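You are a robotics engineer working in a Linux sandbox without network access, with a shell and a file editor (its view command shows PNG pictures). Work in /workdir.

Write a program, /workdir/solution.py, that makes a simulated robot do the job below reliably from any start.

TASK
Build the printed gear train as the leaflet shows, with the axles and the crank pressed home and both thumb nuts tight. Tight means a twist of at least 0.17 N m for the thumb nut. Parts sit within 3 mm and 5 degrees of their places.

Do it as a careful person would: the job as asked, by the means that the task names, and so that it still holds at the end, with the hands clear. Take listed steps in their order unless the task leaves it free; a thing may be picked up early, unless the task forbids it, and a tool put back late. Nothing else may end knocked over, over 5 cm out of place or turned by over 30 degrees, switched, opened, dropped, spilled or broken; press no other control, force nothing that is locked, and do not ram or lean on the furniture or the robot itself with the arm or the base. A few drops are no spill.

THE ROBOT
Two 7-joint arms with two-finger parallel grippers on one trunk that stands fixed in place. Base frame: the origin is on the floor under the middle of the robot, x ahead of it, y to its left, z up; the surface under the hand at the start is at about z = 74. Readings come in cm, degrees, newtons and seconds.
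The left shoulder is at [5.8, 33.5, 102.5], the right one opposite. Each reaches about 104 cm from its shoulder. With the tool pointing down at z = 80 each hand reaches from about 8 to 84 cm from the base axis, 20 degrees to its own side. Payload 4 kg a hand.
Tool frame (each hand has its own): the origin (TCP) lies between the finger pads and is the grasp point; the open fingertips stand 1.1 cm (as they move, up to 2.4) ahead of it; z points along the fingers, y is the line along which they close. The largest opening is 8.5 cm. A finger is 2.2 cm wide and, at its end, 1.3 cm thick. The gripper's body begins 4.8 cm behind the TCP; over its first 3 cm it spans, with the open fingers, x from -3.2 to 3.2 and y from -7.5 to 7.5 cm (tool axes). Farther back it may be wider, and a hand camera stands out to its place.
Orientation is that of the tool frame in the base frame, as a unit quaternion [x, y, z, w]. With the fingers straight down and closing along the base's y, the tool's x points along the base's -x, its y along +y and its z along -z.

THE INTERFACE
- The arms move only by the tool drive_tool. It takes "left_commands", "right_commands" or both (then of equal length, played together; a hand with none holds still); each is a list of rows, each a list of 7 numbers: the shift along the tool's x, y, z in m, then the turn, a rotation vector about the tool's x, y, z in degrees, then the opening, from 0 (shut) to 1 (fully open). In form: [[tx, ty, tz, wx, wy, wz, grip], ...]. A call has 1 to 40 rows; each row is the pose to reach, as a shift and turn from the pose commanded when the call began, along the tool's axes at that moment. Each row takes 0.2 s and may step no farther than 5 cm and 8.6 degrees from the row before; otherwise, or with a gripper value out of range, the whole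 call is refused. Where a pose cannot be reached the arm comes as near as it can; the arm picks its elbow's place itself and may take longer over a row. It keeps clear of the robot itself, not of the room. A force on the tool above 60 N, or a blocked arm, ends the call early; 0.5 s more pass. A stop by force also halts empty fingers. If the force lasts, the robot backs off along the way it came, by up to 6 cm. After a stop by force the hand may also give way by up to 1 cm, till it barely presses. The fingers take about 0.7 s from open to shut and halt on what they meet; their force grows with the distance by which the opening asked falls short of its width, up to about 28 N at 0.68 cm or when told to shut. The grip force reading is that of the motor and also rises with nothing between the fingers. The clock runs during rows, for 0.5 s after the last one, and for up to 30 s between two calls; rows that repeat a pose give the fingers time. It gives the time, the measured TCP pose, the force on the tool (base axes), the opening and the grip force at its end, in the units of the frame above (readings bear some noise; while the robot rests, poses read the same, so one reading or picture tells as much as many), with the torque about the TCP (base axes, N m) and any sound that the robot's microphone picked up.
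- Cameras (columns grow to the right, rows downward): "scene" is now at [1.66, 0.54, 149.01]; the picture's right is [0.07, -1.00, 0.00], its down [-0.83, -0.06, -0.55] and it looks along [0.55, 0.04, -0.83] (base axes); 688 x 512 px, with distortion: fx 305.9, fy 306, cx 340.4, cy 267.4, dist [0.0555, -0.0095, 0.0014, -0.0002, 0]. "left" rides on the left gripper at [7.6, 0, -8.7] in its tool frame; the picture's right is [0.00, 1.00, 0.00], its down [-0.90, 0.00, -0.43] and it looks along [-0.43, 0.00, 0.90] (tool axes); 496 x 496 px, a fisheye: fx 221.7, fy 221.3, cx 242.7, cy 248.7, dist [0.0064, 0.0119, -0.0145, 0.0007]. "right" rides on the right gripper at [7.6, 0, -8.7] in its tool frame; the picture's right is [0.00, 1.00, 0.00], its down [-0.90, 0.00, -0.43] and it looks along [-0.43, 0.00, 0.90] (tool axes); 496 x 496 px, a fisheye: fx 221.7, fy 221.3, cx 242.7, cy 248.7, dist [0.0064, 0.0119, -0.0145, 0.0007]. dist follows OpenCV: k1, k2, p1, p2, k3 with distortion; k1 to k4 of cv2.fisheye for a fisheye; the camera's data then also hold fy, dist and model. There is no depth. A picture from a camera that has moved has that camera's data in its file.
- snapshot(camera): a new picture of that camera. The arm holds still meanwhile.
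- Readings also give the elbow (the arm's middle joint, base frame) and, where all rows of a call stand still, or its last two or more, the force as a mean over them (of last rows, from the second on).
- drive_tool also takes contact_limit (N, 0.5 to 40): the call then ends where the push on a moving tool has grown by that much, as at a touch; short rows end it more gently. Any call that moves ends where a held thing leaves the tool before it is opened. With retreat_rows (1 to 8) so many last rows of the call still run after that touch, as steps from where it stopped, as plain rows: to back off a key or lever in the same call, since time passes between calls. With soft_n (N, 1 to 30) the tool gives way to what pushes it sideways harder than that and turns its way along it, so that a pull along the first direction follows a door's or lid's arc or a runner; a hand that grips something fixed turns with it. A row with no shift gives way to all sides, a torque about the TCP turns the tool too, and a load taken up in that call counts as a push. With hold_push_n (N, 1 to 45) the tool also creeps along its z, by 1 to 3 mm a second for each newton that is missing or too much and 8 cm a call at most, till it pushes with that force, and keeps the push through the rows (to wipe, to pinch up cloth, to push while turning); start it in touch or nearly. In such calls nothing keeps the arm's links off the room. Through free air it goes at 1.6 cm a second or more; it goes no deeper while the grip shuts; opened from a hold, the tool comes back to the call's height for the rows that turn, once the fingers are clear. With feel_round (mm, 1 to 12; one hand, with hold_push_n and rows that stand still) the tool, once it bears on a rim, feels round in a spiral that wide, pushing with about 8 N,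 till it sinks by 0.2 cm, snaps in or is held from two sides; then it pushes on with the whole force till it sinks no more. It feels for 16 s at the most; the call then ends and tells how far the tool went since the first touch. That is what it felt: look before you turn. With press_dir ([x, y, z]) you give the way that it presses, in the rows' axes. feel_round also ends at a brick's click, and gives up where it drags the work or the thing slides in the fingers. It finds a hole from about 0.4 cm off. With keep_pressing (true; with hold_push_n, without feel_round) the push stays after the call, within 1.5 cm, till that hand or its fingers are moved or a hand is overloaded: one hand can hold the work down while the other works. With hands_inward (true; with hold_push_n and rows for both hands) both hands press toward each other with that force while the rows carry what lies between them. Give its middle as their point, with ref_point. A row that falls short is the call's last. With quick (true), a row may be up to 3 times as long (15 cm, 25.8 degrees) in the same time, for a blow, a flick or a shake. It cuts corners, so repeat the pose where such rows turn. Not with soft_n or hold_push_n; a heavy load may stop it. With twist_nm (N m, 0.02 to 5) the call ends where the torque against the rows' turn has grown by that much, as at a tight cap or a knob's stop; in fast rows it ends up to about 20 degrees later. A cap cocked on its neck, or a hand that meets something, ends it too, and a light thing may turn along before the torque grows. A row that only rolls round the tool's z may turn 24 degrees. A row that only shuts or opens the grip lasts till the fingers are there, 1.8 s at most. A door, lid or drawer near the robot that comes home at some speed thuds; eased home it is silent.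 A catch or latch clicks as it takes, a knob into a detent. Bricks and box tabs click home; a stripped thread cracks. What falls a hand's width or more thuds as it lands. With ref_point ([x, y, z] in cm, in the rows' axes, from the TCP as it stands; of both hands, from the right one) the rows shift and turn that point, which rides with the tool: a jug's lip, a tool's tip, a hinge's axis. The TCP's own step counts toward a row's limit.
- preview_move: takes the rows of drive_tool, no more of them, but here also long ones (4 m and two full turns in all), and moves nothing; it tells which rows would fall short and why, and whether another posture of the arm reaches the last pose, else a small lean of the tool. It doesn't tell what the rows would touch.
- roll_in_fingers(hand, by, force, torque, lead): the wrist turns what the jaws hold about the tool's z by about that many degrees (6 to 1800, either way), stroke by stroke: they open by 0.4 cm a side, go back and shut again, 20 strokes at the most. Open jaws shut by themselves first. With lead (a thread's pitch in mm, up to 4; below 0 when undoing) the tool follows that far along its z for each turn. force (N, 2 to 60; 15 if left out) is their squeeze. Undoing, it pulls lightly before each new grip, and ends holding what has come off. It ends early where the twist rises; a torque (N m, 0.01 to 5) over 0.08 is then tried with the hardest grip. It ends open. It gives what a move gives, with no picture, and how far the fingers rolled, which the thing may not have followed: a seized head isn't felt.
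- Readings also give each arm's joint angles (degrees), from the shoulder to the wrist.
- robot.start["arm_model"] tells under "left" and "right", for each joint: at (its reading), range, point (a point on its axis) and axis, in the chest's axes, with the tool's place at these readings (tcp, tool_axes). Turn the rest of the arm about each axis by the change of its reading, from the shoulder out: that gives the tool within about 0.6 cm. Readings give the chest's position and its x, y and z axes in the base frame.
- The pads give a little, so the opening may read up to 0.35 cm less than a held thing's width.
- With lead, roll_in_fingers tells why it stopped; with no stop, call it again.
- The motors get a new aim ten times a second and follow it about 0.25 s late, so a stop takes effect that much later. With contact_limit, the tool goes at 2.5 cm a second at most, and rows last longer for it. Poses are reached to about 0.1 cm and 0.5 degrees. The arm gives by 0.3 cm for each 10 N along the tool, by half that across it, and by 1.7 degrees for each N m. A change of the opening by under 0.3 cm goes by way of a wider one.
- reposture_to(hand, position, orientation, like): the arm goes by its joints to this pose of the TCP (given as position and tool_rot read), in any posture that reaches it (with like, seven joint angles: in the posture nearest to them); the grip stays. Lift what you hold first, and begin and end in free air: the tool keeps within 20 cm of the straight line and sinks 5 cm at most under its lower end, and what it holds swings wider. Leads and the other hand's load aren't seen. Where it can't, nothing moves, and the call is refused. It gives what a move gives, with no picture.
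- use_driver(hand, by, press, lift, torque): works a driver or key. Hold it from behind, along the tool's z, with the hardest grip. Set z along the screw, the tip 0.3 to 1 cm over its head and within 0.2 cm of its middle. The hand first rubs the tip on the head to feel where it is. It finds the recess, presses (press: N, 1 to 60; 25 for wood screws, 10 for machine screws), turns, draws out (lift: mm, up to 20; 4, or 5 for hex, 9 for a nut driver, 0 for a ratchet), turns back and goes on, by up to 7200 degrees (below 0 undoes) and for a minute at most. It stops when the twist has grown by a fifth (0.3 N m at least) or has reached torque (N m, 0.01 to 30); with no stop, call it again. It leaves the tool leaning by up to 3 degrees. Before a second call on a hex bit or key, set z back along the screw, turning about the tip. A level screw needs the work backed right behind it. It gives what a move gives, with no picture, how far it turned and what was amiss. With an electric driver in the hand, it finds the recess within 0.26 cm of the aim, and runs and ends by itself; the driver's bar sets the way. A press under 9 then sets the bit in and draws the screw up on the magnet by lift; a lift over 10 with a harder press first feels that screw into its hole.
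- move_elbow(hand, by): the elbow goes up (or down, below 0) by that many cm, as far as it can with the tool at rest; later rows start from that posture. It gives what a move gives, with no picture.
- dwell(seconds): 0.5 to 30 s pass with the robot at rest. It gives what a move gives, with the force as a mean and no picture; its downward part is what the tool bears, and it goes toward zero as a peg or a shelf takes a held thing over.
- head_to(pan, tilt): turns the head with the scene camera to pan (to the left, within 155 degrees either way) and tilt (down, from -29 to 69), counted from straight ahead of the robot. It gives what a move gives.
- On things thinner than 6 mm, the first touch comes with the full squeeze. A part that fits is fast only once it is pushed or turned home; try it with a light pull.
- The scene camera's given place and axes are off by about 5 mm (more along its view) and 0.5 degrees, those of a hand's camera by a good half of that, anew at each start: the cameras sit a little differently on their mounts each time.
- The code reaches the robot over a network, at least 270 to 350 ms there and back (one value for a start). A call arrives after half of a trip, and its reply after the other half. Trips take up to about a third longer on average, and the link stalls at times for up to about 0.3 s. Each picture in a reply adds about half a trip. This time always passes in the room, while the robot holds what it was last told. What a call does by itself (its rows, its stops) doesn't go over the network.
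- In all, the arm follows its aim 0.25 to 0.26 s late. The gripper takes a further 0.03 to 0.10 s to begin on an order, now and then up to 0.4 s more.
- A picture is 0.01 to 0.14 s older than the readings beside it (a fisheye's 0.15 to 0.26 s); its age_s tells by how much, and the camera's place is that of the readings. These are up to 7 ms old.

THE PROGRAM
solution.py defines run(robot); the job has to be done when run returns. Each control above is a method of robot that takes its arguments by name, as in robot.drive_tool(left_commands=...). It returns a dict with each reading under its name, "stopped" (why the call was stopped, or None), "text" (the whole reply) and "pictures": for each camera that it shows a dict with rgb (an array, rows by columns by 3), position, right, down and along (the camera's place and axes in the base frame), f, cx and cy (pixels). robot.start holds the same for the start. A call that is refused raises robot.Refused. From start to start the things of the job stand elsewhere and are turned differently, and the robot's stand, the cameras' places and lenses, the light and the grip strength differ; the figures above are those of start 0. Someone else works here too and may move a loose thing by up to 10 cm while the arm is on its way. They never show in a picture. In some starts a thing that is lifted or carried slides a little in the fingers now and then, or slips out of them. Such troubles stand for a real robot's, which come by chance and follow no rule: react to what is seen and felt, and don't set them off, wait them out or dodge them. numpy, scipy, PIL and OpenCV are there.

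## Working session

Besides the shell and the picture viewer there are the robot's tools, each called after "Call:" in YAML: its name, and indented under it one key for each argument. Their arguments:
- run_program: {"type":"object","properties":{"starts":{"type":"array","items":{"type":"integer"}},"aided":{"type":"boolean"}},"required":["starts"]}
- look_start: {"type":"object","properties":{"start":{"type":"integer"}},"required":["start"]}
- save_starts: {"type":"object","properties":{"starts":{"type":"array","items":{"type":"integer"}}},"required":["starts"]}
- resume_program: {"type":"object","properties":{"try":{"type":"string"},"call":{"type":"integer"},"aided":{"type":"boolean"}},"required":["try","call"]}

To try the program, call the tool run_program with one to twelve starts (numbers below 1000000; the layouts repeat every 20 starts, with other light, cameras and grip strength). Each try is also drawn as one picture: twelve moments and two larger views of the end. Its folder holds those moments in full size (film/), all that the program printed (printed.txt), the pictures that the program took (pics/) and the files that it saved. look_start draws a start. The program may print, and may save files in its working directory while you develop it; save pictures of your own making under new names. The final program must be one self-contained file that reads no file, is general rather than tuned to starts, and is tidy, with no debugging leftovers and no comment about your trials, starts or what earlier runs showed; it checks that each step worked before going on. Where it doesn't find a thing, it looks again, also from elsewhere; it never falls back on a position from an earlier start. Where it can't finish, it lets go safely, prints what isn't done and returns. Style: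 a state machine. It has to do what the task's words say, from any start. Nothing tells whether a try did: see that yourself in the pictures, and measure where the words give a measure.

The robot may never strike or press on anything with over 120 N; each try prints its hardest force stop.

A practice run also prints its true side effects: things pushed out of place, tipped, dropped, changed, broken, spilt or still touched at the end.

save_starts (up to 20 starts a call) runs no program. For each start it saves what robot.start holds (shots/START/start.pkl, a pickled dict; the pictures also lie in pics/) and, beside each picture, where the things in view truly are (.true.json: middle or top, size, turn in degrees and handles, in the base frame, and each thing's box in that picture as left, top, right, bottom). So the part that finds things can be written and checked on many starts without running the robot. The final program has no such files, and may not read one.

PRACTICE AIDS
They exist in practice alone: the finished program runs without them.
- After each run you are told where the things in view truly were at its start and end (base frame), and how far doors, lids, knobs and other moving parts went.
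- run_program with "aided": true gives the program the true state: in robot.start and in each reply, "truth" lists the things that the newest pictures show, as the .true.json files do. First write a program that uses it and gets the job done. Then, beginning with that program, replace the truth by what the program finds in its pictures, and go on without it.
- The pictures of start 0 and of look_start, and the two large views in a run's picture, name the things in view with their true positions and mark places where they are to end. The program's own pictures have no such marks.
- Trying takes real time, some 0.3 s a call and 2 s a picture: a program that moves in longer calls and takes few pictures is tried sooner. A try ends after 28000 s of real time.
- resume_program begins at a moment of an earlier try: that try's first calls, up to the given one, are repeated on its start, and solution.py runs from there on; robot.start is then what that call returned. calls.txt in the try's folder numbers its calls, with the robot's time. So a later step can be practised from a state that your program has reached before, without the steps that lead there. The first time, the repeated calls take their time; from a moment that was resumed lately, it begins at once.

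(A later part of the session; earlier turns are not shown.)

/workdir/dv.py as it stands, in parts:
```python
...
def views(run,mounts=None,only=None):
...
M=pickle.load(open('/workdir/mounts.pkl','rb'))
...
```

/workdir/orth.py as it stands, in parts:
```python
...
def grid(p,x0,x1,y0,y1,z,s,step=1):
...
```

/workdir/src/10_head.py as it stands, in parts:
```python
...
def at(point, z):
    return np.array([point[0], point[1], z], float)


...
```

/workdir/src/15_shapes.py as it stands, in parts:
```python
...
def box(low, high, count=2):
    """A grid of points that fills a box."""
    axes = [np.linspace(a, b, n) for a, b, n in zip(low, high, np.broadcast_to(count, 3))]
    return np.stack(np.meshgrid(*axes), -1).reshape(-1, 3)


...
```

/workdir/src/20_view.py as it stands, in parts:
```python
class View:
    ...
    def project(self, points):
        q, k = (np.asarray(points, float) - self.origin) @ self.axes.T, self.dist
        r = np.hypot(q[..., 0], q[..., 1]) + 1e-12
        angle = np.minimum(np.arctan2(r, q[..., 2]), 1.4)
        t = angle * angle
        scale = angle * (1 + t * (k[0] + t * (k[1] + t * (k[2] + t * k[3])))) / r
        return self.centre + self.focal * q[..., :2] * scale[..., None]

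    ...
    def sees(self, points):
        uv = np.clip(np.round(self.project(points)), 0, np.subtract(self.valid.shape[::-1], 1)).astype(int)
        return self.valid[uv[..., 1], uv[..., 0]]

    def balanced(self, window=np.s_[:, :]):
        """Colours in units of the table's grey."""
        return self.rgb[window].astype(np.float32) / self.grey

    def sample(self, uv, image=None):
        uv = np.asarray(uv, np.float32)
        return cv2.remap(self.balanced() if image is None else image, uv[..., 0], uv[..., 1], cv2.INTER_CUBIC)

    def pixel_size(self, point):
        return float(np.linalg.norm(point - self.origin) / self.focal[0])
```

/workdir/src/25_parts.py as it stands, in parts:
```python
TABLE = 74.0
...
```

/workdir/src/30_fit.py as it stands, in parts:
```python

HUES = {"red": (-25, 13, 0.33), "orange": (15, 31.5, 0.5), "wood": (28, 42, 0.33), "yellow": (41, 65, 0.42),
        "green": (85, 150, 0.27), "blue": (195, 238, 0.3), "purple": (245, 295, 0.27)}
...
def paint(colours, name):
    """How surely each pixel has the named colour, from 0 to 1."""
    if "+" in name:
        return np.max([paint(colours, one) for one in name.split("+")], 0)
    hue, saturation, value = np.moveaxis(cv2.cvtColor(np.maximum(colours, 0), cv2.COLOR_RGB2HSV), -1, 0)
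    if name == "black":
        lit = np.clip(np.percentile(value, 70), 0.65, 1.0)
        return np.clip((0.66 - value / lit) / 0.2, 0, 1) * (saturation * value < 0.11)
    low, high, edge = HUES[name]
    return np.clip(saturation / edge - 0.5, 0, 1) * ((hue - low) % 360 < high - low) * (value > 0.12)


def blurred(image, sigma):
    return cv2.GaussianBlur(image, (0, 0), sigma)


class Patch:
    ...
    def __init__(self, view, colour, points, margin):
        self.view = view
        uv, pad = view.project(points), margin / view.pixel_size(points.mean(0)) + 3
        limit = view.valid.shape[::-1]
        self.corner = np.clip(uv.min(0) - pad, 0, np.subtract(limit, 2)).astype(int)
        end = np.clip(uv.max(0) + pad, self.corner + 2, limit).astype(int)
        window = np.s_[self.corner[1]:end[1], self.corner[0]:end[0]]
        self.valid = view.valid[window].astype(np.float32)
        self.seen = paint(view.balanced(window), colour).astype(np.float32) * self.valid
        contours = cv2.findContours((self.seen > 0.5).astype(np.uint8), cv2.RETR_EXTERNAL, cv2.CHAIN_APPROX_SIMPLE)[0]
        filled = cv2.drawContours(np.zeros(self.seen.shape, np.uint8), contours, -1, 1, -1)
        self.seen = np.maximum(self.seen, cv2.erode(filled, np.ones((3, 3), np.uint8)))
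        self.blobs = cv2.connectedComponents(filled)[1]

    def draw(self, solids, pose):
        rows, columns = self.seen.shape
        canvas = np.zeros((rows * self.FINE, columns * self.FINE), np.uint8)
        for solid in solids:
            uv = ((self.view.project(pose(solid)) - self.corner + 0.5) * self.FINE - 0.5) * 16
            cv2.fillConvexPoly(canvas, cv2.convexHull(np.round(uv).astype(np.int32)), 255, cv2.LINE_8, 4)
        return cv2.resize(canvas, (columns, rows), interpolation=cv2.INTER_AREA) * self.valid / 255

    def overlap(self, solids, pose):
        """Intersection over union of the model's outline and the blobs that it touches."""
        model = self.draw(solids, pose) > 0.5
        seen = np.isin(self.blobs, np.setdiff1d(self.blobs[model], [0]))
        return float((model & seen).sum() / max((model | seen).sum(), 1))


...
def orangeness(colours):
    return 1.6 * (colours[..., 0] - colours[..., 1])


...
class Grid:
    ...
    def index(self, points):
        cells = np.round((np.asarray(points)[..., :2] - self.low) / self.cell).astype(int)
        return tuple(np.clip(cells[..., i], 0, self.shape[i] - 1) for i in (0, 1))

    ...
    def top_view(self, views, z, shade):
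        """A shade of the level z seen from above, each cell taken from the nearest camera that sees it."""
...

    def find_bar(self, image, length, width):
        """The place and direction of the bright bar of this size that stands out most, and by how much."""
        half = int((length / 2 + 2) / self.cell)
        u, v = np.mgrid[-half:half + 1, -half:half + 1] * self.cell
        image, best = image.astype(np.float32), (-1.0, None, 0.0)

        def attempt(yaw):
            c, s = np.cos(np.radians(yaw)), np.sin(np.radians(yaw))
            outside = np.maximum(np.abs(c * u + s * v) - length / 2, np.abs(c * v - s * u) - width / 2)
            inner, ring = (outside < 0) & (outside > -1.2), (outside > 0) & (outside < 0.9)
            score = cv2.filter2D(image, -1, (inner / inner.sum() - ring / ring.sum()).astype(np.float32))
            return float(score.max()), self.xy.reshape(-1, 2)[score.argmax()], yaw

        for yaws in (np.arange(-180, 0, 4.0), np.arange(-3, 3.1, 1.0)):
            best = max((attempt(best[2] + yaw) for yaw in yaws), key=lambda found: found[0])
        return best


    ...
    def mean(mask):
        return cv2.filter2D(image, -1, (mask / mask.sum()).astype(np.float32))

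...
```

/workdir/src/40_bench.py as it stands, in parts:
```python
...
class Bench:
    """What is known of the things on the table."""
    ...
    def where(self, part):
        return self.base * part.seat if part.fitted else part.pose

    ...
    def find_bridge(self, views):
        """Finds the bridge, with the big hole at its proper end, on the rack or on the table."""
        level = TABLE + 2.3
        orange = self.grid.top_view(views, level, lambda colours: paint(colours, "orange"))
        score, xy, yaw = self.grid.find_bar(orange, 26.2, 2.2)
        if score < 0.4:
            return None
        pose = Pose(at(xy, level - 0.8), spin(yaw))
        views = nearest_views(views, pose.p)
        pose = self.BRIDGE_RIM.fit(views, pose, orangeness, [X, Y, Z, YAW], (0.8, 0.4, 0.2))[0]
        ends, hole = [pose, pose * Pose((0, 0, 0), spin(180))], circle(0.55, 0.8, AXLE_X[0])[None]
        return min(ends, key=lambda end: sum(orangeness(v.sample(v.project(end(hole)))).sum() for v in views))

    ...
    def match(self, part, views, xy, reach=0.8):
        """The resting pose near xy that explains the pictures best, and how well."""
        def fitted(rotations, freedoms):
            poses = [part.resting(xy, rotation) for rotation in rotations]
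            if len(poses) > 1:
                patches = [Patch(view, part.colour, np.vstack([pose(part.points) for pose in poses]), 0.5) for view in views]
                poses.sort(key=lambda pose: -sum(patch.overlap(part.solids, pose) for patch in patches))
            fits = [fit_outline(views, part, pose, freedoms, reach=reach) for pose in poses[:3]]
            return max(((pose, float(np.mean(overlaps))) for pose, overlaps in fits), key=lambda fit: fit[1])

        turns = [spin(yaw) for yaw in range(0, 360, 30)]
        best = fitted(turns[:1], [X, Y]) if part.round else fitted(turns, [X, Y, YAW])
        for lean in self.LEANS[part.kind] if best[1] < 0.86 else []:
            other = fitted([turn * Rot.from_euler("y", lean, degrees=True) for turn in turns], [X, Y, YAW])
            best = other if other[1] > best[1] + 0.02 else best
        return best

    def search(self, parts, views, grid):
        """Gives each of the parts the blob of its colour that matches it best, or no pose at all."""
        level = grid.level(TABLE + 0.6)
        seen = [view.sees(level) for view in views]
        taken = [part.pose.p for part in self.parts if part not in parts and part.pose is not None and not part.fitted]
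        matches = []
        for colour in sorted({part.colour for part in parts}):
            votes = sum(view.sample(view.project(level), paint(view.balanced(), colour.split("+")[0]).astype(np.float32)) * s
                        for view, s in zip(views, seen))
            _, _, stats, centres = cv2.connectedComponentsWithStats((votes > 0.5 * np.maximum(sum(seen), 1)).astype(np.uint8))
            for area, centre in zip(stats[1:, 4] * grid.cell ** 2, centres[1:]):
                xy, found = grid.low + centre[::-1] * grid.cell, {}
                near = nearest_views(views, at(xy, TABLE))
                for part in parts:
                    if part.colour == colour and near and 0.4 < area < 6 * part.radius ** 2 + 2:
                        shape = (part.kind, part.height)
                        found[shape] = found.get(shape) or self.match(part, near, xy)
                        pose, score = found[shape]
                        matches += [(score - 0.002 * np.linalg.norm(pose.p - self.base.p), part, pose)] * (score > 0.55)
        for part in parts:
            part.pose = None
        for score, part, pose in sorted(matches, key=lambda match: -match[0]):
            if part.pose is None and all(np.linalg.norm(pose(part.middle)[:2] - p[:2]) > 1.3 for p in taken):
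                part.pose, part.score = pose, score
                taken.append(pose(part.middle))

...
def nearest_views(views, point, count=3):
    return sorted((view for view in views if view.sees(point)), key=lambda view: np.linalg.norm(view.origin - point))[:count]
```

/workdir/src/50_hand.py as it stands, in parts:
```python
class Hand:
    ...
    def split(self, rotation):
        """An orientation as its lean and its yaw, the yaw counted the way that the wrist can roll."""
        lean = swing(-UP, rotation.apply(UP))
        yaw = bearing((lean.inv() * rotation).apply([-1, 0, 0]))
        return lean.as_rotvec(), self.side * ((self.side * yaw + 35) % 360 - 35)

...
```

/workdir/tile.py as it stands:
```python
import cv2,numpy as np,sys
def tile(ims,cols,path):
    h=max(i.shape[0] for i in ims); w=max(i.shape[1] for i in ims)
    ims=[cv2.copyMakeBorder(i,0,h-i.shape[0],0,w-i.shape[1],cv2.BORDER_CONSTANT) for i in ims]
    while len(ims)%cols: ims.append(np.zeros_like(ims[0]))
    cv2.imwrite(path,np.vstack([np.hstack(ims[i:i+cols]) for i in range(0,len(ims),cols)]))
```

View /workdir/v/a.png

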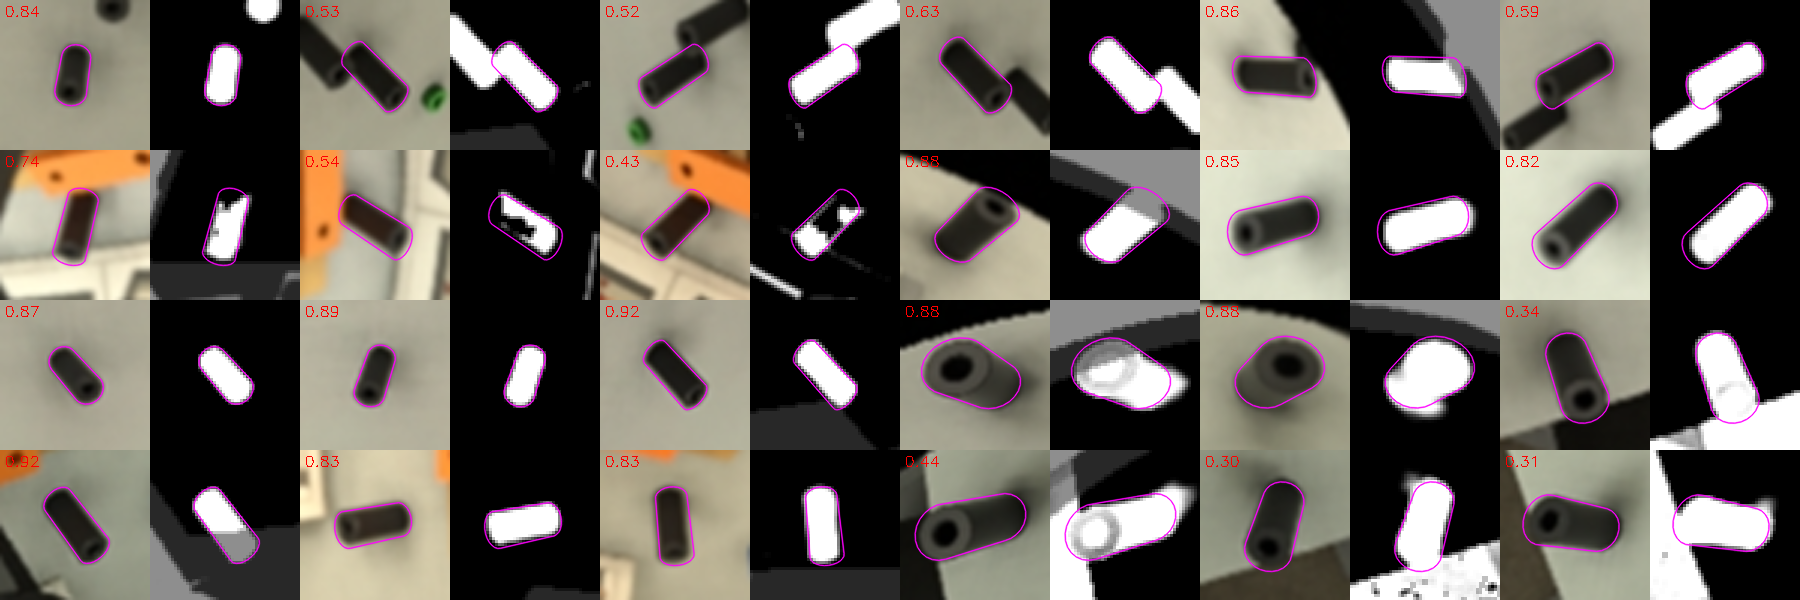

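```bash
cd /workdir && python3 - <<'E'
s=open('src/30_fit.py').read()
s=s.replace('''"orange": (15, 31.5, 0.5), "wood": (28, 42, 0.33), ''','''"orange": (15, 29.3, 0.4), ''')
s=s.replace("* (saturation * value < 0.11)","* (saturation * value < np.where(hue < 60, 0.2, 0.11))")
s=s.replace("""        self.blobs = cv2.connectedComponents(filled)[1]
""","""        self.blobs = cv2.connectedComponents(filled)[1]
        self.band = cv2.getStructuringElement(cv2.MORPH_ELLIPSE, (2 * int(0.6 / pixel + 0.5) + 1,) * 2)
""")
s=s.replace("""        uv, pad = view.project(points), margin / view.pixel_size(points.mean(0)) + 3
""","""        pixel = view.pixel_size(points.mean(0))
        uv, pad = view.project(points), margin / pixel + 3
""")
s=s.replace('''        """Intersection over union of the model's outline and the blobs that it touches."""
        model = self.draw(solids, pose) > 0.5
        seen = np.isin(self.blobs, np.setdiff1d(self.blobs[model], [0]))
''','''        """Intersection over union of the model's outline and, close around it, the blobs that it touches."""
        model = self.draw(solids, pose) > 0.5
        seen = np.isin(self.blobs, np.setdiff1d(self.blobs[model], [0])) & (cv2.dilate(model * np.uint8(1), self.band) > 0)
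''')
open('src/30_fit.py','w').write(s)
s=open('src/40_bench.py').read()
s=s.replace("""    return sorted((view for view in views if view.sees(point)), key=lambda view: np.linalg.norm(view.origin - point))[:count]""","""    \"\"\"The views that show a point from nearest and most steeply.\"\"\"
    showing = [view for view in views if view.sees(point + box((-2, -2, 0), (2, 2, 3))).all()]
    return sorted(showing, key=lambda view: np.linalg.norm((view.origin - point) * [1, 1, 0.4]))[:count]""")
s=s.replace("for pose in poses[:3]]","for pose in poses[:2]]")
s=s.replace("if best[1] < 0.86 else []:","if 0.25 < best[1] < 0.86 else []:")
open('src/40_bench.py','w').write(s)
E
python3 t6.py
```

```text
8 base -91 n2564 br z75.57 -90 t 10.5 16.1 2.4 ['pillar 2 d42.3 tilt 90/0 0.50', 'nut [60. 13.] 0.85', 'nut [ 70. -30.] 0.82', 'crank [55.  4.] 0.79']
17 base 74 n2343 br z75.52 -93 t 4.6 7.3 1.2 ['green spacer d0.5 tilt 90/0 0.73', 'nut [ 35. -28.] 0.83', 'nut [30. 18.] 0.72', 'crank [ 55. -30.] 0.75']
21 base -79 n1962 br z75.54 -94 t 3.3 6.4 0.9 ['green spacer d0.1 tilt 0/0 0.69', 'purple spacer d0.1 tilt 0/0 0.66', 'nut [33. 42.] 0.86', 'nut [ 61. -13.] 0.79', 'crank [ 54. -31.] 0.77']
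22 base -90 n2271 br z74.06 91 t 3.9 6.8 1.1 ['axle 1 d35.5 tilt 0/0 1.00', 'axle 2 d32.0 tilt 0/0 1.00', 'axle 3 d28.6 tilt 0/0 1.00', 'axle 4 d25.2 tilt 0/0 1.00', 'green spacer d0.4 tilt 90/0 0.62', 'purple spacer d0.1 tilt 0/0 0.66', 'bridge d21.6 tilt 0/0 1.00', 'nut [51. 22.] 0.82', 'nut [ 57. -48.] 0.69', 'crank [ 61. -37.] 0.52']
23 base -89 n2496 br z75.50 -91 t 3.4 6.4 1.1 ['green spacer d0.5 tilt 90/0 0.69', 'pillar 2 d38.5 tilt 90/0 0.57', 'nut [ 49. -21.] 0.86', 'nut [49. 43.] 0.83', 'crank [ 47. -27.] 0.84']
24 base -83 n2250 br z75.53 -90 t 3.6 8.0 1.2 ['pillar 1 d0.2 tilt 90/90 0.81', 'nut [55. 31.] 0.83', 'nut [ 31. -22.] 0.80', 'crank [ 51. -12.] 0.78']
25 base -98 n2471 br z75.47 -90 t 3.1 6.8 1.2 ['pillar 2 d40.3 tilt 90/0 0.64', 'nut [34. -6.] 0.90', 'nut [44. 32.] 0.86', 'crank [ 37. -26.] 0.57']
27 base -83 n2510 br z75.52 -90 t 4.0 9.0 1.2 ['green spacer d0.5 tilt 90/0 0.67', 'nut [71. -3.] 0.87', 'nut [ 39. -36.] 0.85', 'crank [ 62. -26.] 0.81']
29 base -91 n2446 br z75.49 -89 t 3.4 6.2 1.2 ['pillar 2 d0.2 tilt 0/0 0.76', 'nut [45. 12.] 0.91', 'nut [ 55. -35.] 0.82', 'crank [48. -5.] 0.89']
31 base -90 n2545 br z75.55 -90 t 4.0 6.0 1.2 ['green spacer d0.4 tilt 90/0 0.68', 'nut [ 42. -29.] 0.88', 'nut [66.  8.] 0.86', 'crank [45.  0.] 0.79']
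34 base -89 n2525 br z75.53 -90 t 4.7 10.3 1.5 ['green spacer d0.5 tilt 90/0 0.69', 'nut [ 38. -12.] 0.90', 'nut [69. 23.] 0.79', 'crank [57. -6.] 0.80']
38 base -99 n2436 br z75.52 -90 t 4.8 7.6 1.1 ['green spacer d0.4 tilt 90/0 0.65', 'pillar 2 d0.0 tilt 0/0 0.70', 'nut [ 50. -18.] 0.85', 'nut [68. 22.] 0.79', 'crank [ 77. -27.] 0.71']
39 base -78 n2535 br z75.52 85 t 3.7 11.9 1.9 ['axle 1 d11.8 tilt 0/90 1.00', 'axle 2 d10.8 tilt 0/0 1.00', 'axle 3 d7.9 tilt 0/0 1.00', 'axle 4 d5.7 tilt 0/0 1.00', 'nut [ 46. -22.] 0.88', 'nut [63. 36.] 0.83', 'crank [43. -4.] 0.78']
```

View /workdir/v/a.png

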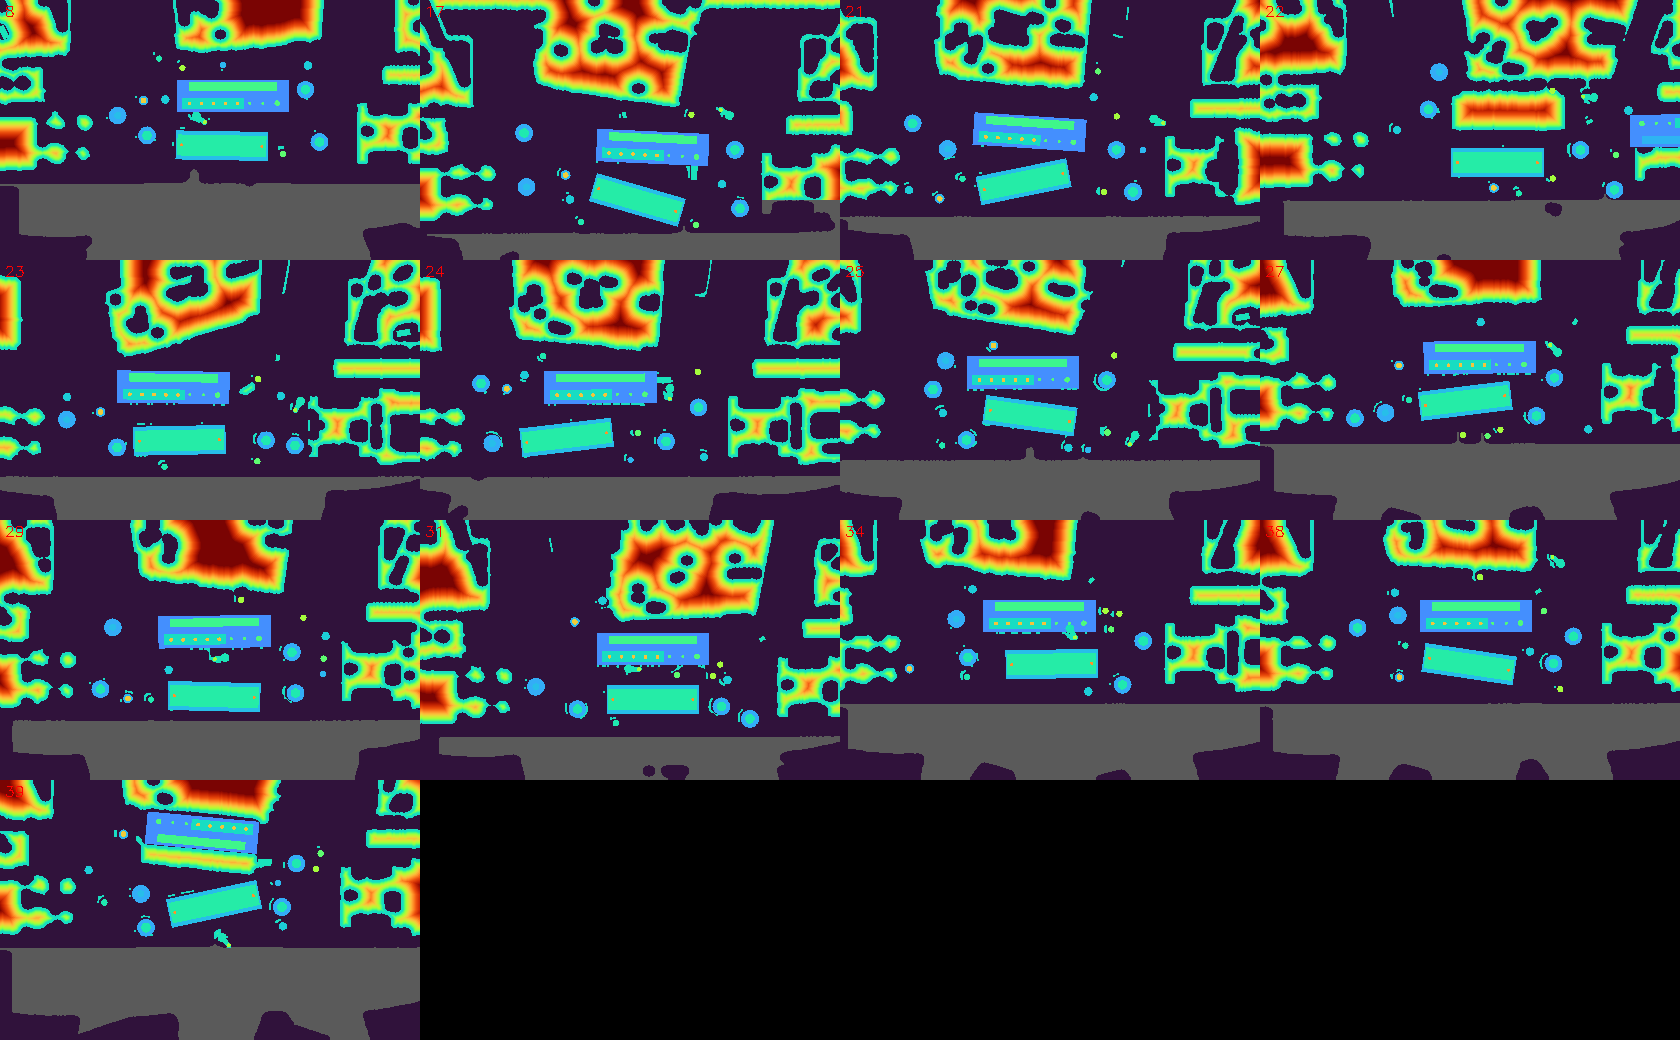

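```bash
cd /workdir && cat > t7.py <<'E'
from dv import *
ims=[]
for run in('011_start22','011_start39'):
    V=[v for v in views(run,M[run],lambda i,p:p['tag'] in('survey','calib')) if v]; B=Bench()
    o=B.grid.top_view(V,76.3,lambda c:paint(c,'orange')); print(B.grid.find_bar(o,26.2,2.2))
    im=np.dstack([B.grid.top_view(V,76.3,lambda c:c[...,k]) for k in(2,1,0)])
    ims+=[cv2.resize(x[::-1,::-1].clip(0,255).astype(np.uint8),None,fx=2,fy=2) for x in(im*160,np.dstack([o*255]*3))]
tile(ims,2,'v/a.png')
E
python3 t7.py
```

```text
(0.5895293354988098, array([ 47.7, -63. ]), np.float64(-90.0))
(0.5440264940261841, array([71.1,  2.4]), np.float64(-95.0))
```

View /workdir/v/a.png

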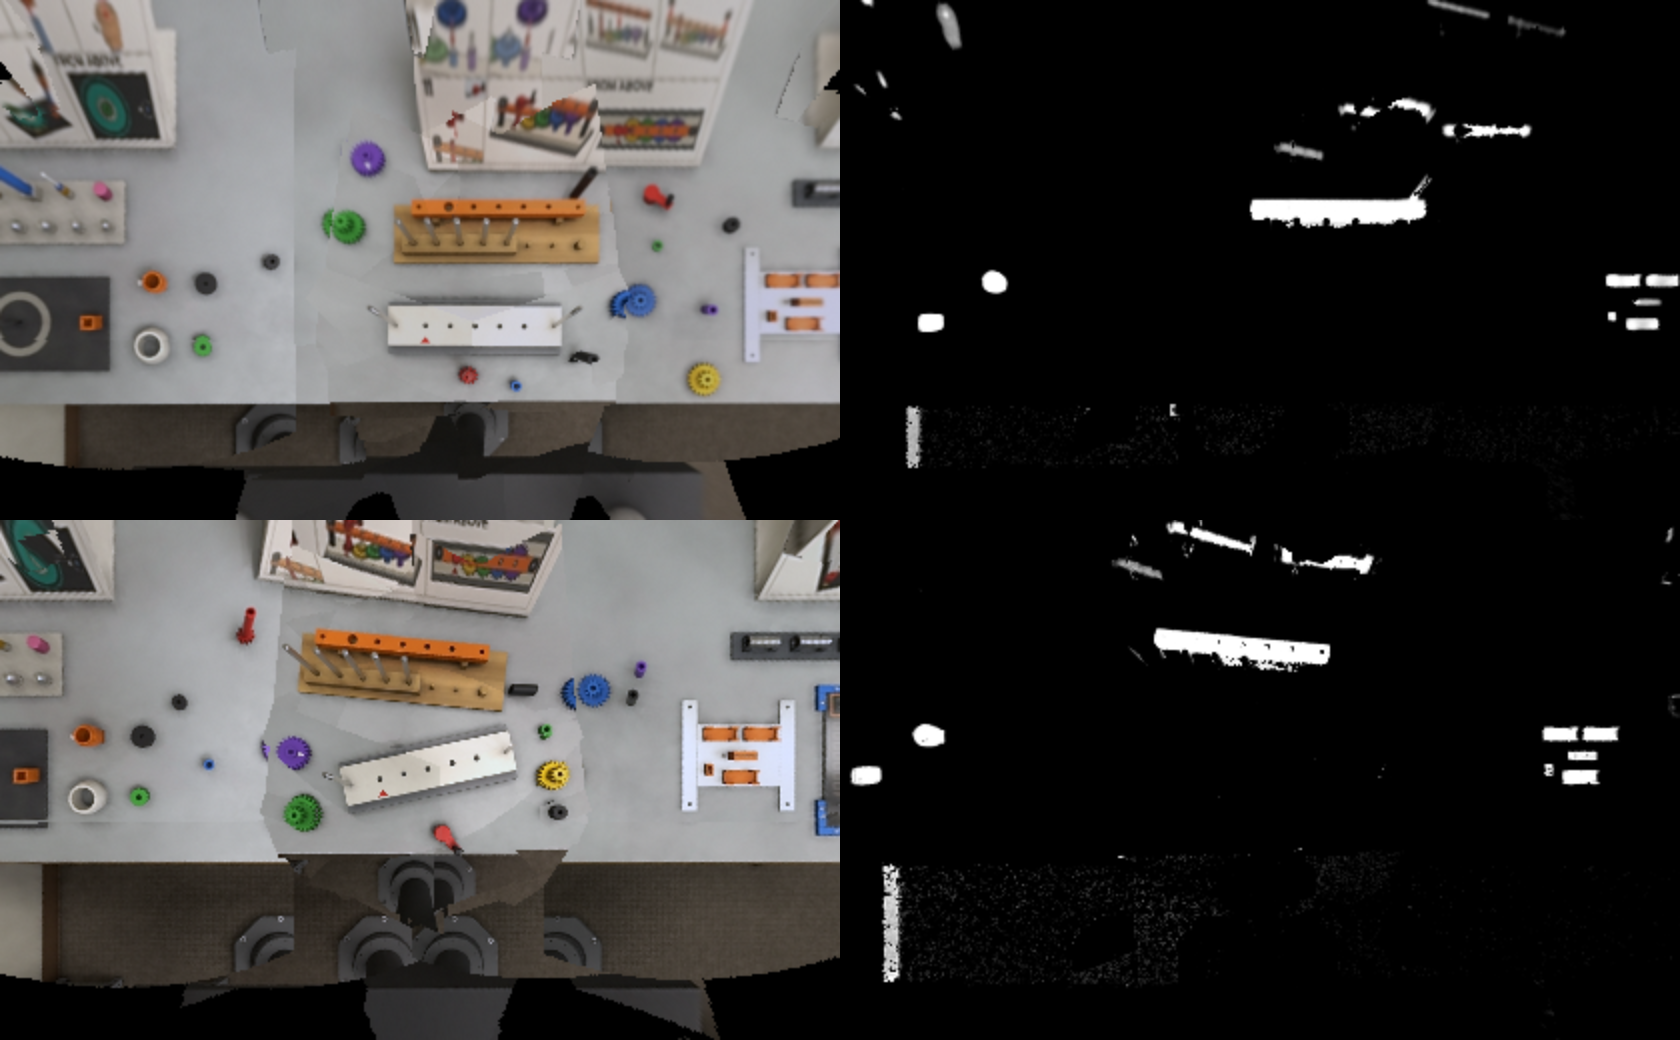

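```bash
cd /workdir && python3 - <<'E'
s=open('src/30_fit.py').read()
s=s.replace("score = cv2.filter2D(image, -1, (inner / inner.sum() - ring / ring.sum()).astype(np.float32))","kernel = (inner / inner.sum() - ring / ring.sum()).astype(np.float32)\n            score = cv2.filter2D(image, -1, kernel, borderType=cv2.BORDER_CONSTANT)")
s=s.replace('''    def find_bar(''','''    def spots(self, image, radius):
        """The places where the image has a spot of about this radius."""
        size = radius / self.cell
        response = blurred(image, 0.6 * size) - blurred(image, 1.3 * size)
        window = np.ones((2 * int(1.5 * size) + 1,) * 2, np.uint8)
        return self.xy[(response == cv2.dilate(response, window)) & (response > 0.17) & (image > 0.45)]

    def find_bar(''')
s=s.replace("        image, best = image.astype(np.float32), (-1.0, None, 0.0)\n","        best = (-1.0, None, 0.0)\n")
open('src/30_fit.py','w').write(s)
s=open('src/40_bench.py').read()
s=s.replace("""lambda colours: paint(colours, "orange"))""","""lambda c: paint(c, "orange") * np.clip(4 * orangeness(c) - 1.6, 0, 1))""")
s=s.replace("sum(orangeness(v.sample(v.project(end(hole)))).sum() for v in views))","sum(v.sample(v.project(end(hole)))[..., 0].sum() for v in views))")
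a=s.index("        matches = []\n"); b=s.index("        for part in parts:\n            part.pose = None")
s=s[:a]+'''        votes, found, matches = {}, {}, []
        for part in parts:
            colour, shape = part.colour.split("+")[0], (part.kind, part.colour)
            if colour not in votes:
                shown = [view.sample(view.project(level), paint(view.balanced(), colour)) * s for view, s in zip(views, seen)]
                votes[colour] = (sum(shown) / np.maximum(sum(seen), 1)).astype(np.float32)
            if shape not in found:
                spots = grid.spots(votes[colour], max(1.0, float(part.points[0, 0])))
                near = [nearest_views(views, at(xy, TABLE)) for xy in spots]
                found[shape] = [self.match(part, showing, xy) for showing, xy in zip(near, spots) if showing]
            matches += [(score - 0.002 * np.linalg.norm(pose.p - self.base.p), part, pose)
                        for pose, score in found[shape] if score > 0.55]
'''+s[b:]
s=s.replace("best = other if other[1] > best[1] + 0.02 else best","best = other if other[1] > best[1] + 0.04 else best")
open('src/40_bench.py','w').write(s)
s=open('src/30_fit.py').read()
s=s.replace("""        return np.clip((0.66 - value / lit) / 0.2, 0, 1) * (saturation * value < np.where(hue < 60, 0.2, 0.11))""","""        return np.clip((0.66 - value / lit) / 0.2, 0, 1) * (saturation * value < np.where(hue < 60, 0.2, 0.11))""")
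s=s.replace("lit = np.clip(np.percentile(value, 70), 0.65, 1.0)","lit = float(np.clip(np.percentile(value, 70), 0.65, 1.0))")
open('src/30_fit.py','w').write(s)
E
python3 t6.py
```

```text
8 base -91 n2564 br z75.57 -90 t 6.7 15.5 1.8 ['pillar 2 d26.1 tilt 90/0 0.48', 'nut [60. 13.] 0.86', 'nut [ 70. -30.] 0.82', 'crank [55.  4.] 0.81']
17 base 74 n2343 br z75.52 -93 t 3.6 14.1 1.0 ['green spacer d0.5 tilt 90/0 0.74', 'nut [ 35. -28.] 0.84', 'nut [30. 18.] 0.72', 'crank [ 55. -30.] 0.75']
21 base -79 n1962 br z75.54 -94 t 3.3 9.8 0.8 ['green spacer d0.1 tilt 0/0 0.69', 'purple spacer d0.1 tilt 0/0 0.66', 'nut [33. 42.] 0.86', 'nut [ 61. -13.] 0.79', 'crank [ 54. -31.] 0.77']
22 base -90 n2271 br z75.48 -90 t 2.8 9.2 0.8 ['green spacer d0.4 tilt 90/0 0.63', 'purple spacer d0.1 tilt 0/0 0.66', 'nut [51. 22.] 0.81', 'nut [ 57. -48.] 0.69', 'crank [ 61. -35.] 0.77']
23 base -89 n2496 br z75.50 -91 t 2.8 9.2 1.0 ['green spacer d0.1 tilt 0/0 0.66', 'nut [ 49. -21.] 0.86', 'nut [49. 43.] 0.83', 'crank [ 47. -27.] 0.84']
24 base -83 n2250 br z75.53 -90 t 2.7 9.0 0.9 ['pillar 1 d0.2 tilt 90/90 0.81', 'nut [55. 31.] 0.83', 'nut [ 31. -22.] 0.80', 'crank [ 51. -12.] 0.78']
25 base -98 n2471 br z75.47 -90 t 2.9 11.3 1.1 ['nut [34. -6.] 0.90', 'nut [44. 32.] 0.86', 'crank [ 35. -25.] 0.80']
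27 base -83 n2510 br z75.52 -90 t 3.1 9.2 0.9 ['green spacer d0.5 tilt 90/0 0.68', 'nut [71. -3.] 0.87', 'nut [ 39. -36.] 0.86', 'crank [ 62. -26.] 0.81']
29 base -91 n2446 br z75.49 -89 t 2.7 11.6 1.0 ['pillar 2 d0.2 tilt 0/0 0.76', 'nut [45. 12.] 0.91', 'nut [ 55. -35.] 0.82', 'crank [48. -5.] 0.88']
31 base -90 n2545 br z75.54 -90 t 3.4 9.4 1.8 ['green spacer d0.4 tilt 90/0 0.69', 'nut [ 42. -29.] 0.88', 'nut [66.  8.] 0.86', 'crank [45.  0.] 0.79']
34 base -89 n2525 br z75.53 -90 t 3.9 12.4 1.2 ['green spacer d0.5 tilt 90/0 0.71', 'nut [ 38. -12.] 0.90', 'nut [69. 23.] 0.79', 'crank [57. -6.] 0.80']
38 base -99 n2436 br z75.53 -90 t 3.7 12.2 1.2 ['green spacer d0.1 tilt 0/0 0.62', 'pillar 2 d0.0 tilt 0/0 0.69', 'nut [ 50. -18.] 0.85', 'nut [68. 22.] 0.79', 'crank [ 77. -27.] 0.72']
39 base -78 n2535 br z75.52 -95 t 3.9 9.9 1.1 ['nut [ 46. -22.] 0.88', 'nut [63. 36.] 0.83', 'crank [43. -4.] 0.78']
```

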